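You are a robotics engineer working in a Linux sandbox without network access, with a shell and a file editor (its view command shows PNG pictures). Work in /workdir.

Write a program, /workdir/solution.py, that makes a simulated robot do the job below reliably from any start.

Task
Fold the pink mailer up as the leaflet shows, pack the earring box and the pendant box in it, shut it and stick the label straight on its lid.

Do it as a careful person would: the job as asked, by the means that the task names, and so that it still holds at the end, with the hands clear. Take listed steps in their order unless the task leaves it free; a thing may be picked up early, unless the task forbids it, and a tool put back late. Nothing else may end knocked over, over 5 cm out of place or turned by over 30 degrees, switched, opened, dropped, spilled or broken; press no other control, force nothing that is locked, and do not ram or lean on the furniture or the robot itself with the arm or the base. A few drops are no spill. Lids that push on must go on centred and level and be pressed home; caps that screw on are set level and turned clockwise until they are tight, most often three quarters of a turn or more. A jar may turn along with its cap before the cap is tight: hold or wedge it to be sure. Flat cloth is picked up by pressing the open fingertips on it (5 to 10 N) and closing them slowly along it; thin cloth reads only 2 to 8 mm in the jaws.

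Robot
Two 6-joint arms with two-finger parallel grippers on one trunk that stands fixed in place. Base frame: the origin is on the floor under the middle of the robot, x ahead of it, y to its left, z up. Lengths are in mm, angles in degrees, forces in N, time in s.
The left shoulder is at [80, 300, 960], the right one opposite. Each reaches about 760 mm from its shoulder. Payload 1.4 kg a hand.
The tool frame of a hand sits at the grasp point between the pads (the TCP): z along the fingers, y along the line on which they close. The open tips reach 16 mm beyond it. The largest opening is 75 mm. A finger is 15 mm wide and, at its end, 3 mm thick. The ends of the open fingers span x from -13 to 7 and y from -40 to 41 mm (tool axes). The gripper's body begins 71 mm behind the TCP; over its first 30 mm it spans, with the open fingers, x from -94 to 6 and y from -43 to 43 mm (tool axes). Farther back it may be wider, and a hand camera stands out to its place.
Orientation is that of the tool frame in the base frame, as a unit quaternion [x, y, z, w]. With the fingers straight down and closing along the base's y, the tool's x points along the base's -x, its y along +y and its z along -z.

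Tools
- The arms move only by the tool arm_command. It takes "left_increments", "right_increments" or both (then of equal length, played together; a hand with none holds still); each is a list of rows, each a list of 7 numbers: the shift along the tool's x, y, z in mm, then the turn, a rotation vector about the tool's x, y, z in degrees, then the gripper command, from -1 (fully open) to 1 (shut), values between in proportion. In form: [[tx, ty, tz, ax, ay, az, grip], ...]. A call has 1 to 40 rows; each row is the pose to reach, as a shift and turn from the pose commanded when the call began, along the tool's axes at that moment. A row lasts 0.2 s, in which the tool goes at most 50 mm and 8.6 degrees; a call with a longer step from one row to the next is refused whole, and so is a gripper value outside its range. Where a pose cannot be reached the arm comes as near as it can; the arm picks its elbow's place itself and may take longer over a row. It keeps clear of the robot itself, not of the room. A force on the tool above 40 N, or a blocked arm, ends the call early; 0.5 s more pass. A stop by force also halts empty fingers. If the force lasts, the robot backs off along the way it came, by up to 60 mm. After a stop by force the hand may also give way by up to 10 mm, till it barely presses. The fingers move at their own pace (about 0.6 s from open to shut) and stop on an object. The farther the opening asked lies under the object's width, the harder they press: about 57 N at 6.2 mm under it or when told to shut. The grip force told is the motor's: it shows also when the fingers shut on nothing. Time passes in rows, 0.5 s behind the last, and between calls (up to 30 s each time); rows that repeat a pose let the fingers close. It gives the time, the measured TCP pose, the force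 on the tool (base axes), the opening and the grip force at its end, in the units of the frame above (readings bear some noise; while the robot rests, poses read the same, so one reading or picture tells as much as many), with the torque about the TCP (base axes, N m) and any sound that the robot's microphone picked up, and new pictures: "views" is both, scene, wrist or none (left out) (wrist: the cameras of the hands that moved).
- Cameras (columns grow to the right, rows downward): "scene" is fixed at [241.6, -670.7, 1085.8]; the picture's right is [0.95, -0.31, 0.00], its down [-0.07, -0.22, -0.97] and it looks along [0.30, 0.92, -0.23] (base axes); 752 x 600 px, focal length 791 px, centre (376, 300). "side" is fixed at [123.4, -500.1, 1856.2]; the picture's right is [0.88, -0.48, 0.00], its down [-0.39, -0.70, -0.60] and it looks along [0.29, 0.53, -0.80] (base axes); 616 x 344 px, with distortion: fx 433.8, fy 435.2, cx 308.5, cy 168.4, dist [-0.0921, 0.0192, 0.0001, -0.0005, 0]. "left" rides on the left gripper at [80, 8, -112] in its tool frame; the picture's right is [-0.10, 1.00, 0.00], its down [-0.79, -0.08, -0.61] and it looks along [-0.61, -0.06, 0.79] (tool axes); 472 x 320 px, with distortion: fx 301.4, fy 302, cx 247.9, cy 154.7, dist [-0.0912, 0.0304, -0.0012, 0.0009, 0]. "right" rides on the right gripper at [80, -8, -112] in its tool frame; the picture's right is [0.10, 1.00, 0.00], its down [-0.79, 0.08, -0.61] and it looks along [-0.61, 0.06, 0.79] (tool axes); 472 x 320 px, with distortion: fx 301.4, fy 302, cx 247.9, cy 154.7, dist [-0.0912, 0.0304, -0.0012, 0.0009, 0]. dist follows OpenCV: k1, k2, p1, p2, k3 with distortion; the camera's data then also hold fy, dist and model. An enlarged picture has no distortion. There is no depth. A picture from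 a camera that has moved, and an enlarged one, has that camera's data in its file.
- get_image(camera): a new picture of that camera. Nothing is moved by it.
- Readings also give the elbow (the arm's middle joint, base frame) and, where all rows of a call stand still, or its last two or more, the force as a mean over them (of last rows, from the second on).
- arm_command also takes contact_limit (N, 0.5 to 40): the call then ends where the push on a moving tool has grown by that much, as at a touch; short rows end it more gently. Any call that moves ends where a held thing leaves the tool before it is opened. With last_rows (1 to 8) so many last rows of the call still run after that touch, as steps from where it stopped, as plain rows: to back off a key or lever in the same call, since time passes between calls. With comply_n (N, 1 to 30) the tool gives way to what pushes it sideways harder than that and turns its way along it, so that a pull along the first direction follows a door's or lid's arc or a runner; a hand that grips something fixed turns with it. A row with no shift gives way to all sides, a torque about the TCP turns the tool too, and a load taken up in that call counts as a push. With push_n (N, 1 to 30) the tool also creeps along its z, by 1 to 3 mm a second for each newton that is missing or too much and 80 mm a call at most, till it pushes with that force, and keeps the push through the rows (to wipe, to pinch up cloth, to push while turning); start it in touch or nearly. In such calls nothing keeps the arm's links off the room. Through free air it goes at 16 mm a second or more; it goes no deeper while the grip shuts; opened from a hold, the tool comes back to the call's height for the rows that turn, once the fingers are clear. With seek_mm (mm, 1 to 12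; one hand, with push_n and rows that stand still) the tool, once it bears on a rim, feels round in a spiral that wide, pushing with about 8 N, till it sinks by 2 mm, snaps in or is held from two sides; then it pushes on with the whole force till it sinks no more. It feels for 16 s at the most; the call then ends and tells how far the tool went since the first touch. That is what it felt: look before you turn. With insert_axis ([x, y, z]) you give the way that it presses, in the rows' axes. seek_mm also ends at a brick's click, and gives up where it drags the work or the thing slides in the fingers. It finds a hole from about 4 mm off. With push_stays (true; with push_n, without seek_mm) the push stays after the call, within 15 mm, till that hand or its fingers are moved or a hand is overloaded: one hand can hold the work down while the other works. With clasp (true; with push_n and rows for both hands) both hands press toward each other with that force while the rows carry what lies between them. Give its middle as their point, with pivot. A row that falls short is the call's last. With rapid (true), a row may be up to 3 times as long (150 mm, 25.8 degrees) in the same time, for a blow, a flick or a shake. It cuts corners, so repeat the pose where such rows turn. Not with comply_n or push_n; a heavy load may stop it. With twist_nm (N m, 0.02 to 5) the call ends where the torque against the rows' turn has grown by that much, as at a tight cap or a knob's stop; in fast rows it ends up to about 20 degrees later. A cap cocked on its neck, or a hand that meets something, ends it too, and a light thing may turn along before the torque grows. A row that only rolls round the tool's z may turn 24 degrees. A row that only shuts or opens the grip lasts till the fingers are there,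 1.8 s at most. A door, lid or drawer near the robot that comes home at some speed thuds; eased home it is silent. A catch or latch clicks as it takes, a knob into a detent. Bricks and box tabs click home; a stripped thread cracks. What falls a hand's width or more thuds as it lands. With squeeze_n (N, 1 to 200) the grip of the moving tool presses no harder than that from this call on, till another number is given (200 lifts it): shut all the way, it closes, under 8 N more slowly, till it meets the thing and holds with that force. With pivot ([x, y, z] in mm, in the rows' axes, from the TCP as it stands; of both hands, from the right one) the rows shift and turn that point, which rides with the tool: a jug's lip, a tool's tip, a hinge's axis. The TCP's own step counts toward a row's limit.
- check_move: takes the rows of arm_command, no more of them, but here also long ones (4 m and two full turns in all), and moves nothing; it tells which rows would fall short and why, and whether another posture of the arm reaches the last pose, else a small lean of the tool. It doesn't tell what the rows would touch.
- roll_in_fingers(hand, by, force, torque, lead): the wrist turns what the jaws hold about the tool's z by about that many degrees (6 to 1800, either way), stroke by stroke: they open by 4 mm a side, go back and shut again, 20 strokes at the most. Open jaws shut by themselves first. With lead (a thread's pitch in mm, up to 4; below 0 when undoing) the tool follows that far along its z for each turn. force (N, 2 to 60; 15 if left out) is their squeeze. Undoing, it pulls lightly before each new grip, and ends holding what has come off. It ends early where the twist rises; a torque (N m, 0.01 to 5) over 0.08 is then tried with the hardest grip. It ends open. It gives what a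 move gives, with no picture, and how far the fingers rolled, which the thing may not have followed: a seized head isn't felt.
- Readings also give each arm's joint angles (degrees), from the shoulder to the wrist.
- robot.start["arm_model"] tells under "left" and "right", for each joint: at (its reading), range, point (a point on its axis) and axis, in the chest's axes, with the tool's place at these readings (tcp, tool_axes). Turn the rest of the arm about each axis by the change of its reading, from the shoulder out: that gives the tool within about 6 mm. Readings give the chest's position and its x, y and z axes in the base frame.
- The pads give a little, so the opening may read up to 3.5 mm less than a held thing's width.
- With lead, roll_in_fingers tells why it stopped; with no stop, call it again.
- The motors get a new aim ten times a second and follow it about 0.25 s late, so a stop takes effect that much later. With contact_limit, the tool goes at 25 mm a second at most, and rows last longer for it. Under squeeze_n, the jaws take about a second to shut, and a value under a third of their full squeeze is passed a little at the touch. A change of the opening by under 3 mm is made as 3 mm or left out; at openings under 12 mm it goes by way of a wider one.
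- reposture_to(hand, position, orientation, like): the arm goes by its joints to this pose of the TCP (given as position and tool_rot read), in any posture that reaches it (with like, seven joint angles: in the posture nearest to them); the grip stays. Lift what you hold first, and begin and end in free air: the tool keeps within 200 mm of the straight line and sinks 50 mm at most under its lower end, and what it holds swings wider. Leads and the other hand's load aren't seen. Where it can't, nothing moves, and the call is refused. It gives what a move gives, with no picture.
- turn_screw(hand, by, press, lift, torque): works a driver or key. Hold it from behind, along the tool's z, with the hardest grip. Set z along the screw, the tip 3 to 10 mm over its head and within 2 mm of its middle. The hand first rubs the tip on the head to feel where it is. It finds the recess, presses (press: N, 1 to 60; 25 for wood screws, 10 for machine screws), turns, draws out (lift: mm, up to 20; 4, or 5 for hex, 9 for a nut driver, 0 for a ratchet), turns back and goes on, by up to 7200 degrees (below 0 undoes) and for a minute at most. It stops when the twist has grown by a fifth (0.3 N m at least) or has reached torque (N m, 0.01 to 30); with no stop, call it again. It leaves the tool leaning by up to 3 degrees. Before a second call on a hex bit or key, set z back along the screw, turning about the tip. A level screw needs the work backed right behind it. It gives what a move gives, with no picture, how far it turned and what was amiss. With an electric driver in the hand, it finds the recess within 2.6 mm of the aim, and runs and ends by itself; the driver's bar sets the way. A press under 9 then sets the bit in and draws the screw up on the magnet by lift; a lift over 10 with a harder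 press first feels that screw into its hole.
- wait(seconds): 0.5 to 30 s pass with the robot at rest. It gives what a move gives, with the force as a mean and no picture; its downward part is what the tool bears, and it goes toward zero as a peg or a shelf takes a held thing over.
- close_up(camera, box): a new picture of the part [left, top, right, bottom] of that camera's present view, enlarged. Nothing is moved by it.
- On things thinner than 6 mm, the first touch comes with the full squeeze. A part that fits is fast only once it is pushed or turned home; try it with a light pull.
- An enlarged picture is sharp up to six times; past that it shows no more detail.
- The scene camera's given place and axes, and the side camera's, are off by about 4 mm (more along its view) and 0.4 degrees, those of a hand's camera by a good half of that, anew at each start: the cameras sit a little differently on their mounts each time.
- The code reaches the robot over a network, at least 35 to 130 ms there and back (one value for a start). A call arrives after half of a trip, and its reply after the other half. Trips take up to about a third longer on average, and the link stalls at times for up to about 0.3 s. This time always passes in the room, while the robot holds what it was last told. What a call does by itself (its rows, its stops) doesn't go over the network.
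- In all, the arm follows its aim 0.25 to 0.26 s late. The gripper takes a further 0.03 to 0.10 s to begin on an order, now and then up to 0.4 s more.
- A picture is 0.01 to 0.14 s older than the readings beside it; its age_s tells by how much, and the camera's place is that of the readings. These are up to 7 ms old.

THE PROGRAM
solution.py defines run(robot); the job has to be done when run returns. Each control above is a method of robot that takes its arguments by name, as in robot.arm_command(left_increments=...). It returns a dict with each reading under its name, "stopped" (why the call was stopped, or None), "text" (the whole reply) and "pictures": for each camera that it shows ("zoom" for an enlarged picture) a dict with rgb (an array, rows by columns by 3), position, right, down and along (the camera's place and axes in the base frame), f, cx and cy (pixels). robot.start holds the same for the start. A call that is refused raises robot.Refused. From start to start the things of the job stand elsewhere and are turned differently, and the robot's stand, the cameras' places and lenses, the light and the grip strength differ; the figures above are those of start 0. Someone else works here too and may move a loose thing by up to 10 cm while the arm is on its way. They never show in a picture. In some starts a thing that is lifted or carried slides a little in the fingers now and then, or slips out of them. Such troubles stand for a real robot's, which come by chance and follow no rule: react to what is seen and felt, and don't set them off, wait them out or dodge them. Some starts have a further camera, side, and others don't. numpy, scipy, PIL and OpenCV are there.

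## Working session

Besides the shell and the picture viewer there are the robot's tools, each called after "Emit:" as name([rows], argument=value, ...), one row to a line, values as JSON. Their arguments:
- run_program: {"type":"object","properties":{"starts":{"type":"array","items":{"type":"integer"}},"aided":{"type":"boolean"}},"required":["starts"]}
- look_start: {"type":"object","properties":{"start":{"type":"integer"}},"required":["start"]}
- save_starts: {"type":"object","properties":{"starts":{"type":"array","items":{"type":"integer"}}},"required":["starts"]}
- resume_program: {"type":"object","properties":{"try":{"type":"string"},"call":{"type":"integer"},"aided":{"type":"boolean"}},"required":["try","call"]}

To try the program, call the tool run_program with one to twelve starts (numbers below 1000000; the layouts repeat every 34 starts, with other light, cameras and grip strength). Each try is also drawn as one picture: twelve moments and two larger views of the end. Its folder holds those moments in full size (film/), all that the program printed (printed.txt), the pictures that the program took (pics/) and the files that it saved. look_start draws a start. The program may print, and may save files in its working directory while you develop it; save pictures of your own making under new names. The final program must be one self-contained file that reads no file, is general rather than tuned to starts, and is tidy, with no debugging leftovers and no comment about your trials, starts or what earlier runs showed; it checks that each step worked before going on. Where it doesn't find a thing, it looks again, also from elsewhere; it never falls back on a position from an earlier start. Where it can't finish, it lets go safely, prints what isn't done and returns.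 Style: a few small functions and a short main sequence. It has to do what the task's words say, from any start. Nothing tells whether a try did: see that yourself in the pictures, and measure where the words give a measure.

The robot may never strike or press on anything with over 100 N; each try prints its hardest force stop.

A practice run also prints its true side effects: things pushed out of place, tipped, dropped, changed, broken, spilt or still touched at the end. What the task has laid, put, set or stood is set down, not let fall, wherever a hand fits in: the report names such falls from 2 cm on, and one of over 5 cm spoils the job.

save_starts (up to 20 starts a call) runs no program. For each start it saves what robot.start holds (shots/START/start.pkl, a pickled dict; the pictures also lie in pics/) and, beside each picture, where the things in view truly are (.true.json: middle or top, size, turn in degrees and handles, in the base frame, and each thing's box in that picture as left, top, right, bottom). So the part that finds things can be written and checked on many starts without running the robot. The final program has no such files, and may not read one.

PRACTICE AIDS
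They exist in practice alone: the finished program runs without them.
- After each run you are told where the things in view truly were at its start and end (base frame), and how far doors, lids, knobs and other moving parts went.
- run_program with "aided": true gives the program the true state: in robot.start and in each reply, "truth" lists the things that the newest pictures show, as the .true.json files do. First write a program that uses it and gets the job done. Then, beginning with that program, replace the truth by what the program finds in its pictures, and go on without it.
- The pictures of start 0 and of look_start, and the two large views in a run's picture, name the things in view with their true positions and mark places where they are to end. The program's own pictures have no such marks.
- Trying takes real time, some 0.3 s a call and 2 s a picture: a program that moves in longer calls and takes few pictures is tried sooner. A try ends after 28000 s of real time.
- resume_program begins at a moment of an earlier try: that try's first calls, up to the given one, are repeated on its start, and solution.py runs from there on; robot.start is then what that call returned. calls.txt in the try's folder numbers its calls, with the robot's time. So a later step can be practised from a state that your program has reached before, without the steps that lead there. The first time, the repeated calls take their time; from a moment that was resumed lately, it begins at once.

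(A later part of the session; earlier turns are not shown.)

```bash
cd /workdir && cat src/e_job.py src/dev2.py && cat x1.py && cat fw.py
```

```text
WIDE_VIEWS = [((380, 270, 250), (75, 0, 0)), ((330, 400, 260), (80, 8, 0)), ((130, 400, 260), (100, 10, 0)), ((150, 270, 200), (100, -8, 0))]
NEAR_VIEWS = [((100, -100, 110), (130, 5, 70)), ((140, -140, 130), (120, 45, 85)), ((60, -260, 180), (145, 35, 80)),
              ((130, -120, 160), (75, -5, -25)), ((150, -50, 120), (170, 5, 20)), ((300, -170, 120), (190, 45, 70)),
              ((290, -10, 110), (170, 30, -15)), ((190, -50, 110), (110, 45, -70)), ((150, 40, 110), (140, 45, -75)),
              ((130, 30, 170), (135, 15, -85)), ((150, -130, 110), (100, 20, 0))]
ROOM_FRAME = lying(0, 0, -90)
SIDES = [(1,), (-1,)]
UNMOVED = np.eye(4)[None]
TRIES = 6


@dataclass(eq=False)
class Step:
    """An action on the mailer, the variants of its arguments, what has to be fetched for it and how else than by its creases it is checked."""
    name: str
    action: callable
    variants: list
    fetch: callable = None
    check: callable = None
    in_place: bool = False
    needs: callable = any
    begun: bool = False


class Job:
    def __init__(self, robot):
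        self.body = Body(robot)
        self.cameras = [Camera(arm.name, arm) for arm in self.body.arms] + [Camera('scene')]
        self.mailer = Thing('pink mailer', 'pink')
        self.boxes = [Thing('pendant box', 'purple', (48, 75, 18)), Thing('earring box', 'black', (50, 50, 18))]
        self.label = Thing('label', 'white', (60, 80, 0), 62)
        self.folds = {}

    def pictures(self, cameras):
        return [View(camera, self.body.robot.get_image(camera=camera.name)['pictures'][camera.name]) for camera in cameras]

    def tour(self, frame=ROOM_FRAME, stops=WIDE_VIEWS):
        views = []
        for point, angles in stops:
            self.body.together(frame, point, pointing(*angles))
            views += self.pictures(self.cameras[:2] if views else self.cameras)
        return views

    def survey(self):
        """Finds the things and the free table, and measures the arms' errors against the flat blank."""
        views = self.tour()
        for camera in self.cameras:
            learn_camera(camera, views)
        self.mailer.spot(views)
        views += self.tour(lying(*np.clip(apply(self.mailer.frame, 50 * Y)[:2], (410, -50), (480, 50)), -90), NEAR_VIEWS)
        self.mailer.frame, explained = calibrate(views, self.mailer.frame)
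        for arm in self.body.arms:
            arm.start_afresh(0)
        if explained < 0.75:
            raise Mishap('the views of the mailer do not agree')
        for thing in self.boxes + [self.label]:
            thing.spot(views)
            if not thing.fit([view for view in views if view.camera is self.cameras[thing is self.label]]):
                raise Mishap(f'the {thing.name} is not clear to see')
        self.room = Room(views, self.mailer, self.boxes, self.label)

    def look(self):
        """Parks the hands and finds the mailer anew, with the creases that were last worked on."""
        for arm in self.body.arms:
            self.body.park(arm, self.mailer.frame)
        if not (self.mailer.follow(self.pictures(self.cameras), self.folds) or self.mailer.follow(self.tour(), self.folds)):
            raise Mishap('the mailer is not clear to see')
        self.folds = {}
        compare(self)

    def view_from(self, arm, waypoint):
        self.body.hop(arm, waypoint)
        return self.pictures([camera for camera in self.cameras if camera.arm is arm])

    def view_of(self, thing, arm, aside=-70):
        """A hand's picture of a thing from above, with the fingers beside it."""
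        place = thing.frame[:2, 3] - arm.points[0, :2]
        reach = np.clip(np.linalg.norm(place) - 35, 230, 480)
        frame = lying(*arm.points[0, :2], np.degrees(np.arctan2(place[1], place[0])))
        return self.view_from(arm, way(frame, (reach, aside * arm.side, 80 + thing.height), pointing(0, (reach - 230) / 11)))

    def look_at(self, thing, arm):
        """Finds a thing anew with a hand's camera. If it is gone, it is first sought from all round."""
        for attempt, aside in enumerate((-70, -70, 70)):
            if attempt:
                thing.spot(self.tour())
            if thing.follow(self.view_of(thing, arm, aside)):
                return
        raise Mishap(f'the {thing.name} is not clear to see')

    def easiest(self, action, variants):
        """The least strain of an action at a fixed place, and the first variant of its arguments that has about that."""
        strains = np.array([self.room.strain(Rehearsal(self.body, action, *variant), UNMOVED)[0] for variant in variants])
        return strains.min(), variants[np.argmax(strains < strains.min() + 0.14)]

    def has(self, folds):
        return all(self.mailer.angles.get(crease, 0) >= angle for crease, angle in folds.items() if angle > 0)

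    def open_variants(self, step):
        """The variants of a step that are still to do, each with its rehearsal."""
        rehearsals = [(variant, Rehearsal(self.body, step.action, ORIGIN, *variant)) for variant in step.variants]
        done = [not step.check and self.has(rehearsal.result) for _, rehearsal in rehearsals]
        return [] if step.needs(done) else [pair for pair, is_done in zip(rehearsals, done) if not is_done]

    def strain(self, steps, places):
        moves = motions(places)
        return self.room.crowding(self.mailer, moves) + sum(
            np.min([self.room.strain(rehearsal, moves) for _, rehearsal in self.open_variants(step)] or [0], 0) for step in steps)

    def make_room(self, steps):
        """Slides the mailer, if the first steps are awkward where it lies, to where as many as possible are easy."""
        due = steps[:1] + list(takewhile(lambda step: step.in_place, steps[1:]))
        for _ in range(5):
            here = self.strain(due, [place_of(self.mailer.frame)])[0]
            if here < 0.2:
                return
            routes = Routes(self.body, self.room, self.mailer)
            strains = self.strain(due, routes.places[routes.goals]) if len(routes.goals) else np.array([here])
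            note(f'room here {here:.2f} best {strains.min():.2f} of {len(strains)}')
            if strains.min() > here - 0.15:
                return
            goals = routes.goals[strains < strains.min() + 0.05]
            for step in steps[len(due):]:
                easy = self.strain([step], routes.places[goals]) < 0.1
                if not easy.any():
                    break
                goals = goals[easy]
            self.slide(*routes.first_leg(goals[routes.costs[goals].argmin()]))

    def slide(self, handle, places):
        (arm, other), moves = self.body.pair(handle[0]), motions(places)
        note(f'slide {arm.name} {places[0].round()} {places[-1].round()}')
        self.body.hop(other, way(own(ROOM_FRAME, other), (430, 300, 200), pointing(90, 15)))
        pinch(self.body, arm, handle[1].carried(moves[0]))
        for part in np.array_split(moves, len(moves) // 4 + 1):
            self.body.go(arm, *(handle[1].backed(1.5).carried(move, opening=0, speed=10) for move in part))
            self.mailer.frame = part[-1] @ ORIGIN
            self.body.feel(arm, 0.5, 9)
        let_go(self.body, arm)
        self.body.park(arm, self.mailer.frame)
        self.look()

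    def do(self, steps):
        """Does the first of the steps, unless it is done already, and checks it."""
        step = steps[0]
        if self.is_done(step):
            return
        if handles(self.mailer) and not step.in_place:
            self.make_room(steps)
        variants = [(self.mailer.frame, *variant) for variant, _ in self.open_variants(step)]
        strain, arguments = self.easiest(step.action, variants)
        note(f'{step.name} {strain:.2f} {[a for a in arguments if np.ndim(a) == 0]}')
        if strain > 1.5:
            raise Mishap('there is no room for it')
        if step.fetch:
            step.fetch(arguments[-1])
        step.begun, self.folds = True, Rehearsal(self.body, step.action, *arguments).result or {}
        step.variants = step.variants[1:] + step.variants[:1]
        step.action(self.body, *arguments)
        if not step.in_place:
            self.look()
        if not self.is_done(step):
            raise Mishap('the pictures do not show it done')

    def is_done(self, step):
        return step.begun and step.check() if step.check else not self.open_variants(step)

    def best_grasp(self, box, axes=((PACKING, 0),)):
        self.room.furnish([other for other in self.boxes if other is not box])
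        turns = range(0, 360, 90 if box.size[0] == box.size[1] else 180)
        return self.easiest(pick_box, [(box.frame @ pose(R=turn(Z, yaw + skew)), R) for R, skew in axes for yaw in turns])

    def put_aside(self, box):
        """Sets a box down where it is clear of the blank and can be taken for packing, unless it lies so already."""
        def unfitness(places):
            moves = motions(places)
            clear = np.min([off_blank(blank, moves[:, :3, 3]) for blank in blanks], 0) - max(box.size) / 2
            return self.room.strain(Rehearsal(self.body, pick_box, ORIGIN, PACKING), moves) + self.room.crowding(box, moves) + shortfall(clear, 90)
        middle, work = pose(50 * Y), lying(max(400, self.room.edge + 130), 20, -90)
        blanks = [between(self.mailer.frame @ middle, work @ middle, t) @ inverse(middle) for t in np.linspace(0, 1, 5)]
        here = unfitness([place_of(self.best_grasp(box)[1][0])])[0]
        if here < 0.3:
            return
        self.look_at(box, self.body.left)
        strain, (source, held) = self.best_grasp(box, [(ahead(pitch, lean), skew) for lean, skew, pitch in sorted(
            product((0, 10, -10), (0, 14, -14, 26, -26), (20, 35, 48)), key=lambda v: abs(v[0]) + abs(v[1]) ** 2 / 24 + v[2] / 9)])
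        places = np.array(list(product(range(int(self.room.edge) + 55, 640, 20), range(140, 520, 20), range(-150, -20, 20))))
        costs = unfitness(places) + self.room.strain(Rehearsal(self.body, pick_box, ORIGIN, held), motions(places))
        costs += np.linalg.norm(places[:, :2] - source[:2, 3], axis=1) / 2000 + abs(places[:, 2] - place_of(source)[2]) / 3000
        note(f'aside {box.name} here {here:.2f} grasp {strain:.2f} best {costs.min():.2f} {places[costs.argmin()]}')
        if costs.min() < here:
            pick_box(self.body, source, held)
            box.frame = lying(*places[costs.argmin()])
            set_box_down(self.body, box.frame, held)

    def fetch_box(self, box, _):
        self.look_at(box, self.body.left)
        if self.best_grasp(box)[0] > 0.8:
            self.put_aside(box)
            self.look_at(box, self.body.left)
        pick_box(self.body, *self.best_grasp(box)[1])

    def is_packed(self, box):
        views = self.view_from(self.body.left, way(self.mailer.frame, (0, -35, 100), ahead(25)))
        inside = outside(self.mailer.faces[:1], GRID) < -5
        packed = share(views, box.colour, box.size[2])[inside].sum() * CELL ** 2 > 0.25 * box.size[0] * box.size[1]
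        note(f'inside {share(views, box.colour, box.size[2])[inside].sum() * CELL ** 2 / box.size[0] / box.size[1]:.2f} black {share(views, "black", 18)[inside].sum() / 100:.2f}')
        self.body.park(self.body.left, self.mailer.frame)
        if packed:
            self.boxes.remove(box)
        self.room.furnish(self.boxes)
        return packed

    def is_shut(self):
        return self.mailer.seen['back'] + self.mailer.seen['lid'] > 170 and self.mailer.seen['tuck'] > 60

    def is_labelled(self):
        place = self.mailer.frame @ LABEL_PLACE
        label = replace(self.label, frame=place, height=LABEL_PLACE[2, 3])
        found = label.fit(self.view_of(label, self.body.right))
        self.body.park(self.body.right, self.mailer.frame)
        note(f'label seen {found} {place_of(inverse(place) @ label.frame).round(1)}')
        compare(self)
        return found and np.less(apart(place, label.frame), (25, 10)).all()

    def peeling(self, grip):
        self.label.frame = self.label.frame @ pose(R=turn(Z, 180 * (self.label.frame[0, 1] < 0)))
        return self.easiest(peel_label, [(self.label.frame, grip, pitch) for pitch in (60, 66, 52, 45, 36)])

    def fetch_label(self, grip):
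        self.look_at(self.label, self.body.right)
        peel_label(self.body, *self.peeling(grip)[1])
        if self.label.fit(self.pictures(self.cameras[1:2])):
            raise Mishap('the label is still on its stand')

    def label_grips(self):
        grips = [pointing(90 + heading, 90, roll) for heading in (0, -15, 15, -30, 30) for roll in (-90, 90)]
        strains = np.array([self.peeling(grip)[0] for grip in grips])
        return [(grip,) for grip, strain in zip(grips, strains) if strain < strains.min() + 0.15]

    def back_off(self):
        """Lets go of whatever the fingers hold and draws them out."""
        for arm in self.body.arms:
            let_go(self.body, arm, 30 * (arm.at.point[2] < TABLE + 130), 30, np.clip(arm.width + 12, 30, 75))

    def insist(self, name, action, *arguments):
        for attempt in range(TRIES):
            try:
                if attempt and action != self.survey:
                    self.back_off()
                    self.look()
                return action(*arguments)
            except Mishap as mishap:
                print(f'{name}: {mishap}')
        raise Mishap(name)


def first_step():
    return Step('crease a back ear', crease_back_ear, [
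        (side, pitch, across, facing, heading, *hold) for hold, pitch, heading, facing, across, side
        in product(((36, 42), (104, 49)), (22, 32, 42), (25, -20, 70, -65, 110, -110, -140), (1, -1), (1, -1), (1, -1))])


def plan_steps(job):
    flat_side = -1 if job.has({('back ear', 1): 90}) else 1
    return [Step('stand the front wall up', crease_front_wall, [(flat_side, pitch) for pitch in (15, 27)]),
            *[Step('fold a front ear in', fold_front_ear, [side]) for side in SIDES],
            Step('crease the other back ear', crease_other_back_ear, [(flat_side,)]),
            Step('stand the back wall up and roll a side wall', raise_back_wall, SIDES[::-1]),
            Step('roll the other side wall', roll_other_wall, SIDES, needs=all),
            *[Step(f'pack the {box.name}', put_box_in, [side], partial(job.fetch_box, box), partial(job.is_packed, box))
              for box, side in zip(job.boxes, SIDES)],
            *[Step('fold a lid wing', fold_wing, [side]) for side in SIDES],
            Step('fold the tuck flap', bend_tuck, SIDES[::-1]),
            Step('shut the lid', shut_lid, SIDES, check=job.is_shut),
            Step('stick the label on', stick_label, job.label_grips(), job.fetch_label, job.is_labelled, in_place=True)]


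def clear_table(job):
    for box in sorted(job.boxes, key=lambda box: job.best_grasp(box)[0]):
        job.insist(f'put the {box.name} aside', job.put_aside, box)
    job.room.furnish(job.boxes)
    job.look()
    job.insist('crease a back ear', job.do, [first_step()])


import pickle,base64,zlib,time,sys
np.set_printoptions(precision=2,suppress=True,linewidth=200)
LOG=[];TRUTH={};WHY=[];JOB=[];CHECK={};GAUGE=[];LAST={};DRY=False;OUT=[]
class Spy:
    def __init__(s,r):
        s.r=r;s.start=r.start;s.Refused=r.Refused;s.n=CALL0;s.note('start',{},r.start)
    def note(s,name,kw,r):
        for t in r.get('truth',[]): TRUTH[t['name'].replace('pink mailer ','')]=t
        LOG.append(dict(r,call=name,kw=kw,n=s.n,state=[[np.asarray(x).tolist() for x in(a.aim,a.trend,a.goal,a.offsets,a.at.point,a.at.R,a.at.opening,a.at.tip,a.at.push,a.base)] for j in JOB for a in j.body.arms]))
        for k in r:
            if 'out of reach' in k: note(f'SHORT {k[:5]} {r[k]}')
            if not k.startswith(('left_','right_','chest','time_s','text','stopped','pictures','truth','taken','arm_model','stops so','left hand out','right hand out','left joints','right joints')) and 'times;' not in k: note(f'!! {k} {r[k]}')
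    def __getattr__(s,name):
        def f(**kw):
            r=getattr(s.r,name)(**kw);s.n+=1;s.note(name,kw,r);return r
        return f
SHORT={'front wall':('F','front'),'back wall':('B','back'),'lid':('Lid','lid'),'tuck flap':('Tk','tuck')}
for w,sd in(('left',-1),('right',1)):
    for a,b,c in(('front ear','FE','front ear'),('back ear','BE','back ear'),('outer wall','O','wall'),('wall top','T','rim'),('inner wall','I','lining'),('lid wing','W','wing')): SHORT[f'{w} {a}']=(w[0]+b,(c,sd))
def true_frame(n='pink mailer'):
    m=TRUTH[n];F=lying(*m['centre'][:2],m['yaw']);return GAUGE[0]@F if GAUGE else F
def tuck_truth(arm):
    if DRY or 'tuck flap' not in TRUTH or 'lid' not in TRUTH: return np.eye(4)
    return own(true_frame(),arm)@pose((0,51,.75),turn(X,TRUTH.get('back wall',{'now':90})['now']-90))@pose((0,0,58.4),turn(X,TRUTH['lid']['now']))@pose((0,0,99.6),turn(X,TRUTH['tuck flap']['now']))
def brief():
    now={s:f"{TRUTH[n]['now']:.0f}" for n,(s,_) in SHORT.items() if n in TRUTH and abs(TRUTH[n]['now']-float(LAST.get(s,0)))>2.5}
    if 'pink mailer' in TRUTH and GAUGE and (p:=place_of(true_frame())) is not None and abs(p-LAST.get('p',0)).max()>2.5: LAST['p']=p;now['M']='%.0f,%.0f,%.0f'%tuple(p)
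    LAST.update(now);return ' '.join(k+v for k,v in now.items())
def note(text,frame=None,arm=None):
    if text=='SNAP': JOB[0].pictures(JOB[0].cameras)
    OUT.append(f"{LOG[-1]['n']} {text} {'' if arm is None else apply(np.linalg.inv(frame),arm.fingertip).round(1)} {brief()}")
    if DRY: sys.stdout.write(OUT[-1]+'\n')
    elif 'FH' in globals(): open('notes.txt','a').write(OUT[-1]+'\n')
print=note
Body.note=lambda s,*a:DRY or note(*a)
def compare(job):
    if DRY: return
    if 'pink mailer' not in TRUTH: return note(f"at {place_of(job.mailer.frame).round()} "+' '.join(f"{s}{job.mailer.seen[c]:.0f}" for s,c in SHORT.values() if c in job.mailer.seen))
    e=place_of(inverse(true_frame())@job.mailer.frame)
    if 'label' in TRUTH and abs((p:=place_of(inverse(true_frame()@LABEL_PLACE)@true_frame('label')))[:2]).max()<70: note(f"label {p.round(1)} z{TRUTH['label']['centre'][2]}")
    note(f"err {e.round(1)} "+' '.join(f"{s}~{job.mailer.seen.get(c,0):.0f}/{TRUTH[n]['now']:.0f}" for n,(s,c) in SHORT.items() if n in TRUTH and s[1:] not in('T','I') and abs(job.mailer.seen.get(c,0)-TRUTH[n]['now'])>(25 if 'E' in s else 7)))
def unreachable(arm,end,joints,miss):
    if 'unreach' not in OUT[-1]: note(f'unreachable {arm.name} {end.point.round()} {joints.round()} {miss:.0f}')
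def state(job):
    return dict(cams=[(c.error,c.grey,c.gripper) for c in job.cameras],things=[(t.frame,dict(t.angles)) for t in[job.mailer,job.label]+job.boxes],names=[b.name for b in job.boxes],room=(job.room.edge,np.uint8(job.room.heights)),gauge=list(GAUGE))
def restore(job,s):
    for a,x in zip(job.body.arms,s['arms']):
        x=[np.array(v) for v in x];a.aim,a.trend,a.goal,a.offsets=x[:4];a.at=Way(x[4],x[5],float(x[6]),x[7],x[8]);a.base=x[9]
    for c,x in zip(job.cameras,s['cams']): c.error,c.grey,c.gripper=x
    job.boxes=[b for b in job.boxes if b.name in s.get('names',b.name)]
    for t,x in zip([job.mailer,job.label]+job.boxes,s['things']): t.frame,t.angles=x
    job.room=Room.__new__(Room);job.room.edge,job.room.heights=s['room'];job.room.furnish(job.boxes);GAUGE[:]=s['gauge']
def run(robot):
    import faulthandler;global FH;FH=open('fault.txt','w');faulthandler.enable(FH)
    robot=Spy(robot);job=Job(robot);JOB[:]=[job];boxes=list(job.boxes);k=-1;note('go')
    try:
        if STATE:
            s=pickle.loads(zlib.decompress(base64.b64decode(STATE)));restore(job,s);k=s['step'];job.mailer.frame=true_frame() if s['stale'] else job.mailer.frame
        else:
            job.insist('survey',job.survey)
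            if 'pink mailer' in TRUTH: GAUGE[:]=[job.mailer.frame@inverse(true_frame())]
        if k<0 and STOP>=0: CHECK[robot.n]=dict(state(job),step=-1);clear_table(job);k=0
        if 'trial' in globals() or STOP<0: return STOP<0 or trial(job)
        left,job.boxes=job.boxes,boxes;steps=plan_steps(job);job.boxes=left
        for k in range(k,min(STOP,len(steps))):
            CHECK[robot.n]=dict(state(job),step=k);WHY.clear();job.insist(steps[k].name,job.do,steps[k:])
        note('DONE')
    except Mishap as m: note(f'GAVE UP {m}')
    finally:
        if not DRY:
            pickle.dump(LOG,open('log.pkl','wb'));pickle.dump(CHECK,open('check.pkl','wb'));open('notes.txt','w').write('\n'.join(OUT)+'\n');sys.stdout.write(OUT[-1]+'\n')
def trial(job):
    body,mailer,side=job.body,job.mailer.frame,-1
    arm, helper = body.pair(side)
    def fine(body, arm, hinge, radius, pitch, seconds, effort):
        for a in np.linspace(20,160,13):
            body.go(arm,way(hinge, radius * spoke(a) - 10 * spoke(max(a, 90)), ahead(pitch, a / 8), speed=4 + a / 40,push=-np.clip(5 - a / 15, 0, 2.5) * spoke(a) + (0.5 + effort * a / 160) * spoke(a + 90)))
            note(f'{a:.0f} want {apply(np.linalg.inv(hinge),arm.at.point).round()} dev {(arm.links+arm.offsets-arm.goal).round(1)} f {(hinge[:3,:3].T@LOG[-1]["left_wrist_force"]).round()}',hinge,arm)
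    globals()['crease']=fine
    body.park=lambda *a:0;globals()['let_go']=lambda *a:0
    crease_front_wall(body,mailer,-1,15)
import sys,tr,re,numpy as np,glob
g=tr.module()
for d in [x[5:] for a in sys.argv[1:] for x in sorted(glob.glob(f'runs/{a}*'))]:
    try: N=[int(l.split()[0]) for l in open(f'runs/{d}/notes.txt') if re.match(r'\d+ held \S+ \[',l)][:1]
    except OSError: continue
    if not N: continue
    o=[]
    for g,job,l in tr.replay(d,g):
        if l['n']==N[0]+1: a=[a for a in job.body.arms if a.name+'_increments' in l['kw']][0]
        if 2<=l['n']-N[0]<=5:
            F=np.linalg.inv(g.own(g.true_frame(),a));t=g.TRUTH['front wall'];m=g.TRUTH['pink mailer'];p=g.apply(F,a.fingertip)
            o.append('F%3.0f z%2.0f t%1.0f (%3.0f %2.0f) f%2.0f'%(t['now'],t['centre'][2]-741,m['tilt'],-51-p[1],p[2],-(F[:3,:3]@l[a.name+'_wrist_force'])[1]))
        if l['n']==N[0]+4: q=a.joints.round()
    print(d[:3],d[9:].ljust(2),a.name[0],' | '.join(o),q)
print(a.low,a.high)
```

```bash
cd /workdir && python fw.py 088 089 092 2>&1 | tail -45; ls runs | tail -30
```

```text
088 0  r F  0 z35 t7 ( 79  8) f-0 | F  0 z34 t7 ( 60  5) f 3 | F  5 z12 t5 ( 59  4) f 2 | F145 z17 t0 (-29 23) f 5 [ 55.  33. 123. -10.  90. -30.]
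088 1  l F  0 z36 t7 ( 80  7) f-0 | F  0 z35 t6 ( 61  4) f 4 | F  5 z13 t5 ( 59  3) f 3 | F145 z16 t0 (-31 23) f 4 [ 48.  34. 121.  -8.  73. -47.]
088 13 r F  0 z35 t7 ( 82  7) f-1 | F  0 z36 t7 ( 60  7) f 2 | F  6 z14 t6 ( 59  6) f 2 | F145 z16 t0 (-23 18) f 5 [ 57.  25. 139. -19.  94. -17.]
088 2  l F  0 z36 t7 ( 78  7) f-0 | F  0 z35 t6 ( 59  7) f 3 | F  8 z15 t6 ( 58  6) f 2 | F147 z16 t0 (-28 19) f 4 [ 59.  29. 131. -14.  94. -20.]
088 20 l F  0 z36 t7 ( 80  9) f-0 | F  0 z34 t6 ( 59  7) f 5 | F  4 z 9 t4 ( 60  5) f 5 | F143 z17 t0 (-35 27) f 2 [ 41.  39. 109.   6.  64. -68.]
088 29 r F  0 z36 t7 ( 77  9) f-0 | F  0 z33 t6 ( 61  6) f 5 | F  5 z16 t6 ( 59  6) f 5 | F143 z17 t0 (-28 24) f 3 [ 51.  46.  96.   5.  75. -48.]
088 4  r F -0 z34 t7 ( 82  8) f-1 | F -0 z35 t7 ( 60  7) f 3 | F  7 z15 t6 ( 59  7) f 2 | F142 z17 t0 (-22 19) f 4 [ 57.  38. 111.  -6.  94. -14.]
088 5  r F  0 z36 t7 ( 81  8) f-0 | F  0 z35 t6 ( 58  7) f 5 | F  4 z12 t5 ( 59  4) f 5 | F140 z18 t0 (-19 18) f 3 [ 58.  37. 113.  -6.  75. -43.]
088 6  r F  0 z36 t7 ( 79  7) f-1 | F  0 z34 t6 ( 59  5) f 4 | F  4 z 9 t3 ( 58  5) f 3 | F  8 z 4 t0 ( 57  1) f 9 [ 42.  22. 142.  -6.  65. -65.]
088 8  l F  0 z 0 t0 ( 19 175) f 0 | F  0 z 0 t0 ( 21 175) f-0 | F  0 z 0 t0 ( 19 175) f-0 | F  0 z 0 t0 (  3 150) f-0 [-23. -11. 129.  42.  60. -55.]
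089 0  r F  0 z34 t6 ( 78  8) f-1 | F  0 z33 t5 ( 59  6) f 3 | F  6 z12 t5 ( 59  5) f 3 | F147 z16 t0 (-30 21) f 4 [ 55.  33. 123. -10.  90. -30.]
089 11 l F  0 z 0 t0 (-81 64) f-0 | F  0 z 0 t0 (-81 65) f-0 | F  0 z 0 t0 (-81 65) f-0 | F  0 z 0 t0 (-135 156) f-3 [ 20.  15. 125.  30. 101.  47.]
089 2  l F  0 z34 t7 ( 79  7) f-0 | F  0 z34 t7 ( 59  8) f 2 | F  7 z16 t6 ( 58  6) f 2 | F146 z16 t0 (-27 19) f 4 [ 59.  29. 131. -14.  94. -20.]
089 20 l F  0 z36 t7 ( 81  8) f 0 | F  0 z35 t6 ( 59  7) f 5 | F  4 z10 t4 ( 58  6) f 5 | F144 z17 t0 (-36 28) f 2 [ 41.  39. 109.   6.  64. -68.]
089 24 l F  0 z35 t6 ( 80  6) f-0 | F  0 z33 t6 ( 61  4) f 5 | F  5 z10 t4 ( 59  4) f 4 | F146 z16 t0 (-27 21) f 4 [ 52.  20. 146. -24.  76. -52.]
089 29 r F  0 z36 t7 ( 76 10) f 0 | F  0 z33 t6 ( 61  6) f 6 | F  5 z15 t5 ( 60  5) f 6 | F144 z17 t0 (-30 24) f 5 [ 51.  46.  96.   5.  75. -48.]
089 4  r F  0 z34 t7 ( 81  7) f-1 | F  0 z34 t7 ( 59  8) f 2 | F  8 z15 t6 ( 59  6) f 2 | F144 z17 t0 (-26 21) f 4 [ 57.  39. 111.  -5.  94. -14.]
089 5  r F  0 z37 t7 ( 82  9) f-0 | F  0 z37 t7 ( 59  7) f 5 | F  5 z14 t6 ( 58  5) f 4 | F141 z18 t0 (-27 22) f 3 [ 58.  37. 113.  -6.  75. -43.]
089 7  l F  0 z35 t6 ( 79  8) f 0 | F  0 z34 t6 ( 59  5) f 3 | F  6 z13 t5 ( 58  3) f 3 | F145 z16 t0 (-29 21) f 3 [ 58.  32. 125. -10.  90. -23.]
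089 8  l F  0 z34 t7 ( 83  6) f-1 | F  0 z33 t7 ( 58  5) f 4 | F  4 z13 t5 ( 57  4) f 3 | F145 z17 t0 (-24 17) f 4 [ 34.  16. 155. -19.  79. -47.]
092 10 r F  0 z27 t6 ( 83  6) f-1 | F  0 z27 t6 ( 58  7) f 4 | F  4 z12 t4 ( 58  4) f 4 | F141 z18 t0 (-12 12) f 7 [ 51.  24. 140. -19.  81. -39.]
092 12 l F  0 z34 t7 ( 87  6) f 0 | F  0 z33 t6 ( 59  5) f 3 | F  5 z11 t4 ( 59  4) f 4 | F 93 z29 t0 (  2  1) f 4 [ 46.  25. 137. -15.  75. -47.]
092 14 l F  0 z34 t6 ( 86  6) f-1 | F  0 z33 t6 ( 60  4) f 4 | F  5 z12 t5 ( 58  4) f 3 | F140 z18 t0 (-13 13) f 5 [ 46.  25. 138. -14.  78. -43.]
092 15 r F  0 z39 t7 ( 79  7) f 0 | F  0 z37 t6 ( 61  5) f 4 | F  6 z13 t5 ( 60  3) f 3 | F145 z17 t0 (-30 24) f 3 [ 62.  53.  84.   8.  93. -16.]
092 16 r F -0 z35 t7 ( 82  8) f 0 | F -0 z33 t6 ( 60  6) f 4 | F  5 z11 t4 ( 58  5) f 3 | F146 z16 t0 (-31 22) f 4 [ 34.  18. 145.   3.  54. -96.]
092 17 l F  0 z34 t7 ( 85  7) f-0 | F  0 z33 t6 ( 60  5) f 4 | F  4 z 9 t4 ( 59  5) f 5 | F146 z16 t0 (-34 26) f 1 [ 31.  32. 122.   7.  61. -81.]
092 18 r F  0 z32 t7 ( 83  7) f-1 | F  0 z32 t6 ( 59  7) f 3 | F  5 z13 t5 ( 59  4) f 3 | F144 z17 t0 (-27 21) f 6 [ 53.  44. 101.   1.  84. -40.]
092 19 l F  0 z34 t7 ( 84  7) f 0 | F  0 z33 t6 ( 59  5) f 3 | F  5 z12 t5 ( 58  4) f 4 | F145 z16 t0 (-27 20) f 4 [ 51.  26. 137. -15.  79. -41.]
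092 21 l F  0 z35 t7 ( 85  7) f-0 | F  0 z33 t6 ( 60  5) f 3 | F  5 z11 t5 ( 59  4) f 4 | F146 z16 t0 (-26 19) f 5 [ 51.  20. 147. -21.  81. -46.]
092 22 r F  0 z33 t7 ( 85  8) f-1 | F  0 z33 t7 ( 61  7) f 2 | F  7 z17 t6 ( 60  6) f 2 | F145 z17 t0 (-24 20) f 4 [ 55.  37. 113.  -7.  94. -12.]
092 23 l F  0 z34 t6 ( 87  6) f-0 | F  0 z33 t6 ( 58  7) f 4 | F  4 z 7 t2 ( 57  6) f 4 | F  3 z 2 t0 ( 56  0) f 9 [ 38.  20. 145.  -7.  64. -77.]
092 9  l F  1 z32 t6 ( 83  6) f-0 | F  1 z31 t6 ( 59  5) f 2 | F  7 z13 t5 ( 58  4) f 3 | F147 z16 t0 (-30 21) f 5 [ 51.  26. 137. -14.  87. -27.]
[-148.  -88.   33.  -88.    2. -118.] [173. 118. 175.  88. 178. 118.]
089_start0
089_start1
089_start11
089_start2
089_start20
089_start24
089_start29
089_start3
089_start4
089_start5
089_start7
089_start8
090_start5
091_start9
092_start10
092_start12
092_start14
092_start15
092_start16
092_start17
092_start18
092_start19
092_start21
092_start22
092_start23
092_start9
093_start10
094_start18
095_start18
096_start23
```

```bash
cd /workdir && cat src/d_plan.py; cat runs/096*/notes.txt | tail -22; cat build.py
```

```text
ORIGIN = lying(0, 0, 0)
FINGER_BALLS = [(x, side * y, z, r, side) for side in (1, -1) for x, y, z, r in ((1, 0, 11, 5), (-4, 3, -22, 10), (-30, 3, -25, 10))]
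HAND_BALLS = np.array(FINGER_BALLS + [(x, y, -72, 27, 0) for x in (-20, -72) for y in (20, -20)]
                      + [(88, 0, -122, 16, 0), (45, 0, -124, 10, 0), (-44, 0, -125, 32, 0), (*WRIST, 33, 0)])
RADII = np.r_[HAND_BALLS[:, 3], 32, 32, 32, 38, 33]


class Rehearsal(Body):
    """Stands in for the body, and notes where an action takes each hand and which waypoints fall together."""

    def __init__(self, body, action, *arguments):
        self.left, self.right = self.arms = [copy(arm) for arm in body.arms]
        self.ways, self.busy, self.meetings, self.clicks = {arm: [] for arm in self.arms}, set(), [], 0
        self.result = action(self, *arguments)

    def go(self, arm, *ways, **options):
        self.busy.add(arm)
        for arm.at in ways:
            self.ways[arm].append(arm.at)
            if len(self.busy) == 2:
                self.meetings.append([len(noted) - 1 for noted in self.ways.values()])

    def hop(self, arm, end, height=110):
        self.go(arm, end.above(height), end)

    def park(self, arm, mailer):
        self.busy.discard(arm)

    def wait(self, *arguments):
        pass

    feel = expect = wait
    note = wait


def shortfall(room, wanted):
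    return (1 - room / wanted).clip(0) ** 2


def motions(places):
    """The motions that take a thing from the origin to places (x, y, yaw)."""
    return np.array([lying(*place, -TABLE) for place in places])


def opened(mask, shape):
    return cv2.morphologyEx(np.uint8(mask), cv2.MORPH_OPEN, np.ones(shape)) > 0


def look_up(grid, points):
    cells = np.rint((points - GRID[0, 0])[..., :grid.ndim] / CELL).astype(int)
    return grid[tuple(np.moveaxis(cells.clip(0, np.subtract(grid.shape, 1)), -1, 0))]


class Room:
    """The table's front edge and how high the things on the table stand."""

    def __init__(self, views, mailer, boxes, label):
        rough, x = share(views, 'plain') < 0.45, GRID[:, :1, 0]
        self.edge = x[(rough[:, 40:-40].mean(1, keepdims=True) > 0.7) & (x < mailer.frame[0, 3])].max(initial=0) - CELL
        rough &= (off_blank(mailer.frame, GRID) > 12) & (x > self.edge + 15)
        for thing, margin in [(box, 18) for box in boxes] + [(label, 35)]:
            rough &= outside(thing.faces[:1] + np.multiply.outer([[0], [margin]], X), GRID) > margin
        behind_boards = np.maximum.accumulate(opened(ndimage.maximum_filter1d(rough & (x > self.edge + 100), 5, 0, origin=2), (1, 25)), 0).cumsum(0)
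        self.heights = np.max([18 * rough, 90 * opened(rough, (10, 10)), (2.2 * CELL * behind_boards).clip(0, 220),
                               66 * (outside(label.faces, GRID) < 10), 125 * (GRID[..., 0] < 168)], 0)
        self.furnish(boxes)

    def furnish(self, boxes):
        """Reckons the distance to the nearest obstacle, along the table and through the air."""
        heights = np.max([self.heights] + [22 * (outside(box.faces[:1], GRID) < 4) for box in boxes], 0)
        self.ground = CELL * signed_distance((heights > 0) & (GRID[..., 0] > self.edge) | (GRID[..., 0] < self.edge - 50)) + 4
        heights, self.air = np.maximum(heights, 2.5 * (GRID[..., 0] < self.edge)), np.inf
        for height in np.unique(heights)[1:]:
            beside, over = np.float32(CELL * signed_distance(heights >= height))[..., None], np.float32(np.arange(0, 280, CELL) - height)
            self.air = np.minimum(self.air, np.hypot(beside.clip(0), over.clip(0)) + np.maximum(beside, over).clip(max=0) + 4)

    def crowding(self, thing, moves):
        """How much a thing would crowd its neighbours or the table's edge after each motion; from 1 on it touches."""
        shape = thing.shape()
        points = rim_points(shape, 12) * (1, 1, 0)
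        points = points[np.unique(points // 12, axis=0, return_index=True)[1]]
        points = points[outside(shape[:1] if thing.size else shape, points * 1.03) > 0]
        rim, floor = ((moves[:, :3, :3] @ p.T + moves[:, :3, 3:]).swapaxes(1, 2) for p in (points, shape[0]))
        return shortfall(look_up(self.ground, rim).min(1), 12) + shortfall(floor[..., 0].min(1) - self.edge + 35, 50)

    def strain(self, rehearsal, moves):
        """How near an action comes, after each motion, to joint limits, obstacles and the other arm; from 1 on it fails."""
        strain, bulks, fingers = np.zeros(len(moves)), [], len(FINGER_BALLS)
        for arm, ways in rehearsal.ways.items():
            if ways:
                joints, margin = arm.solve(moves[:, None] @ np.array([w.tool for w in ways]))
                hands = np.array([apply(w.tool, HAND_BALLS[:, :3] + np.outer(HAND_BALLS[:, 4], Y) * w.opening / 2) for w in ways])
                balls = np.concatenate([hands @ moves[:, None, :3, :3].swapaxes(2, 3) + moves[:, None, None, :3, 3], arm.forearm(joints)], 2)
                strain += shortfall(margin.min(1) - 1, 5) + shortfall((look_up(self.air, balls) - RADII).min((1, 2)), 14)
                WHY.append((arm.name[0], margin.min(1), (look_up(self.air, balls) - RADII).min((1, 2))))
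                bulks.append(balls[:, :, fingers:])
        if rehearsal.meetings:
            a, b = (bulk[:, index] for bulk, index in zip(bulks, np.transpose(rehearsal.meetings)))
            squares = (a * a).sum(-1)[..., None] + (b * b).sum(-1)[..., None, :] - 2 * a @ b.swapaxes(2, 3)
            strain += shortfall((np.sqrt(squares.min(1)) - RADII[fingers:] - RADII[fingers:, None]).min((1, 2)), 30)
            WHY.append(('a', (np.sqrt(squares.min(1)) - RADII[fingers:] - RADII[fingers:, None]).min((1, 2))))
        return strain


def handles(mailer):
    """The ways to grip the mailer at the origin, as side of the hand and waypoint: by a side wall or else by a back ear."""
    def standing(name):
        return [(side, ORIGIN @ np.diag([side, 1, 1, 1])) for side in (1, -1) if mailer.angles.get((name, side), 0) > 60]
    return ([(side, on_side_wall(frame, pitch)) for side, frame in standing('wall') for pitch in (45, 33)]
            or [(side, on_back_ear(frame, 0, (22 + facing * (pitch - 20) / 3, 10), pointing(90 * facing, pitch), 46))
                for (_, frame), side, facing, pitch in product(standing('back ear'), (1, -1), (1, -1), (20, 42))])


def take(body, side, grip):
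    pinch(body, body.pair(side)[0], grip)


class Routes:
    """The places to which the mailer can be slid over the table, with changes of grip."""

    def __init__(self, body, room, mailer):
        here, self.handles = place_of(mailer.frame), handles(mailer)
        askew = round(((90 - here[2]) % 360 - 180) / 5)
        cells = np.array(list(product(range(-16, 17), range(-24, 25), range(min(0, askew - 8), max(0, askew + 8) + 1))))
        places = here + cells * (15, 15, 5)
        near = (abs(places[:, :2] - (435, 30)) < np.maximum((150, 200), abs(here[:2] - (435, 30)) + 20)).all(1)
        crowding = room.crowding(mailer, motions(places[near]))
        free = crowding < max(0.8, room.crowding(mailer, motions([here]))[0] + 0.3)
        cells, places, crowding = cells[near][free], places[near][free], crowding[free]
        moves = motions(places)
        strains = np.array([room.strain(Rehearsal(body, take, *handle), moves) for handle in self.handles])
        self.handle, node = np.nonzero(strains < 0.8)
        cells, self.places, toll = cells[node], places[node], 1 + 20 * (strains + crowding)[self.handle, node]
        a, b = cKDTree(np.c_[cells, 1.25 * np.eye(len(strains))[self.handle]]).query_pairs(1.8, output_type='ndarray').T
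        lengths = np.linalg.norm(cells[a] - cells[b], axis=1) + 12 * (self.handle[a] != self.handle[b])
        graph = sparse.csr_matrix((lengths * (toll[a] + toll[b]) / 2, (a, b)), (len(node),) * 2)
        self.costs, self.previous, _ = dijkstra(graph, False, np.flatnonzero(~cells.any(1)), return_predecessors=True, min_only=True)
        self.costs += 2 * abs(cells[:, 2] - askew) + abs(self.places[:, 1]) / 12
        order = np.argsort(self.costs)
        goals = order[np.unique(node[order], return_index=True)[1]]
        self.goals = thinned(goals[np.isfinite(self.costs[goals]) & (abs(cells[goals, 2] - askew) <= 8)], 1200)

    def first_leg(self, goal):
        """The grip with which the route to a goal begins, and the places that it goes through in that grip."""
        route = [goal]
        while self.previous[route[0]] >= 0:
            route.insert(0, self.previous[route[0]])
        handle = self.handle[route[0]]
        return self.handles[handle], self.places[list(takewhile(lambda node: self.handle[node] == handle, route))]
99 go  rBE89
101 held 0.9 [78.1 40.5  2.3] M371,12,-112
105 under [53.1 -0.3  5.4] F4 rBE94 M373,8,-113
106 20 want [54. -0. 10.] dev [-0.  -0.1  0.1 -0.5  1.1  0.1] f [ 6. -0.  1.] [50.8 -3.1  9.3] 
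107 32 want [49. -0. 20.] dev [-0.3 -0.2 -1.  -1.8  0.7 -1. ] f [ 0.  1. -2.] [30.5 -0.1 25.7] F0
108 43 want [42. -0. 29.] dev [-0.6 -0.  -0.9 -2.6  0.6 -1.1] f [ 0.  0. -2.] [20.7 -0.8 35.1] 
109 55 want [33. -0. 37.] dev [-0.3  0.3 -1.  -1.6  0.4 -1. ] f [-1.  1. -3.] [18.1 -0.  40.6] 
110 67 want [23. -0. 43.] dev [-0.1  0.2 -0.7 -1.5  0.3 -0.8] f [ 1.  1. -3.] [10.9  0.8 45.6] 
111 78 want [12. -0. 46.] dev [-0.4 -0.2 -0.8 -1.5  0.2 -1. ] f [ 4. -0.  1.] [-2.9 -0.3 52.4] 
112 90 want [ 0. -0. 47.] dev [-0.3  0.1 -0.6 -2.2  0.3 -0.8] f [ 4. -1.  2.] [-14.9   0.2  52.3] 
113 102 want [-10.  -0.  46.] dev [-0.3  0.2 -0.3 -2.5  0.3 -0.8] f [4. 0. 1.] [-22.9  -0.4  49.7] 
114 113 want [-19.  -0.  43.] dev [-0.2  0.2 -0.3 -2.1  0.7 -0.6] f [ 4. -1.  1.] [-30.7  -1.3  46.5] 
115 125 want [-27.  -0.  39.] dev [-0.4  0.3 -0.3 -2.1  0.8 -0.7] f [ 3. -1.  1.] [-39.   -3.5  40.9] 
116 137 want [-34.  -0.  32.] dev [-0.3  0.3 -0.4 -0.6  0.6 -0.7] f [1. 0. 1.] [-40.8  -3.   33.1] 
117 148 want [-40.   0.  25.] dev [-0.3  0.5  0.4 -0.7  0.6 -0.4] f [-0.  1.  2.] [-40.   -4.2  20.5] 
118 160 want [-44.  -0.  16.] dev [-0.1  0.5  0.4  0.6  0.6 -0.3] f [-1. -1.  2.] [-38.5  -4.   10. ] 
import sys,pickle,glob,zlib,base64
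def source(at=None,stop=99,extra=''):
    st='';call=0
    if at:
        d,call=at.split(':');call=int(call);d=glob.glob(f'runs/{d}*')[0] if '_' not in d else 'runs/'+d
        C=pickle.load(open(d+'/check.pkl','rb'));s=C[max(k for k in C if k<=call)];s['stale']=call not in C;s['arms']=[l for l in pickle.load(open(d+'/log.pkl','rb')) if l['n']==call][0]['state']
        st=base64.b64encode(zlib.compress(pickle.dumps(s))).decode()
    return ''.join(open(f'src/{f}.py').read() for f in('a_arm','b_see','c_fold','d_plan','e_job','dev2'))+f'STATE={st!r};CALL0={call};STOP={stop}\n'+extra
if __name__=='__main__':
    a=dict(x.split('=',1) for x in sys.argv[1:]);s=source(a.get('at'),int(a.get('stop',99)),a.get('x','')+'\n'+(open(a['f']).read() if 'f' in a else ''));compile(s,'s','exec');open('solution.py','w').write(s)
```

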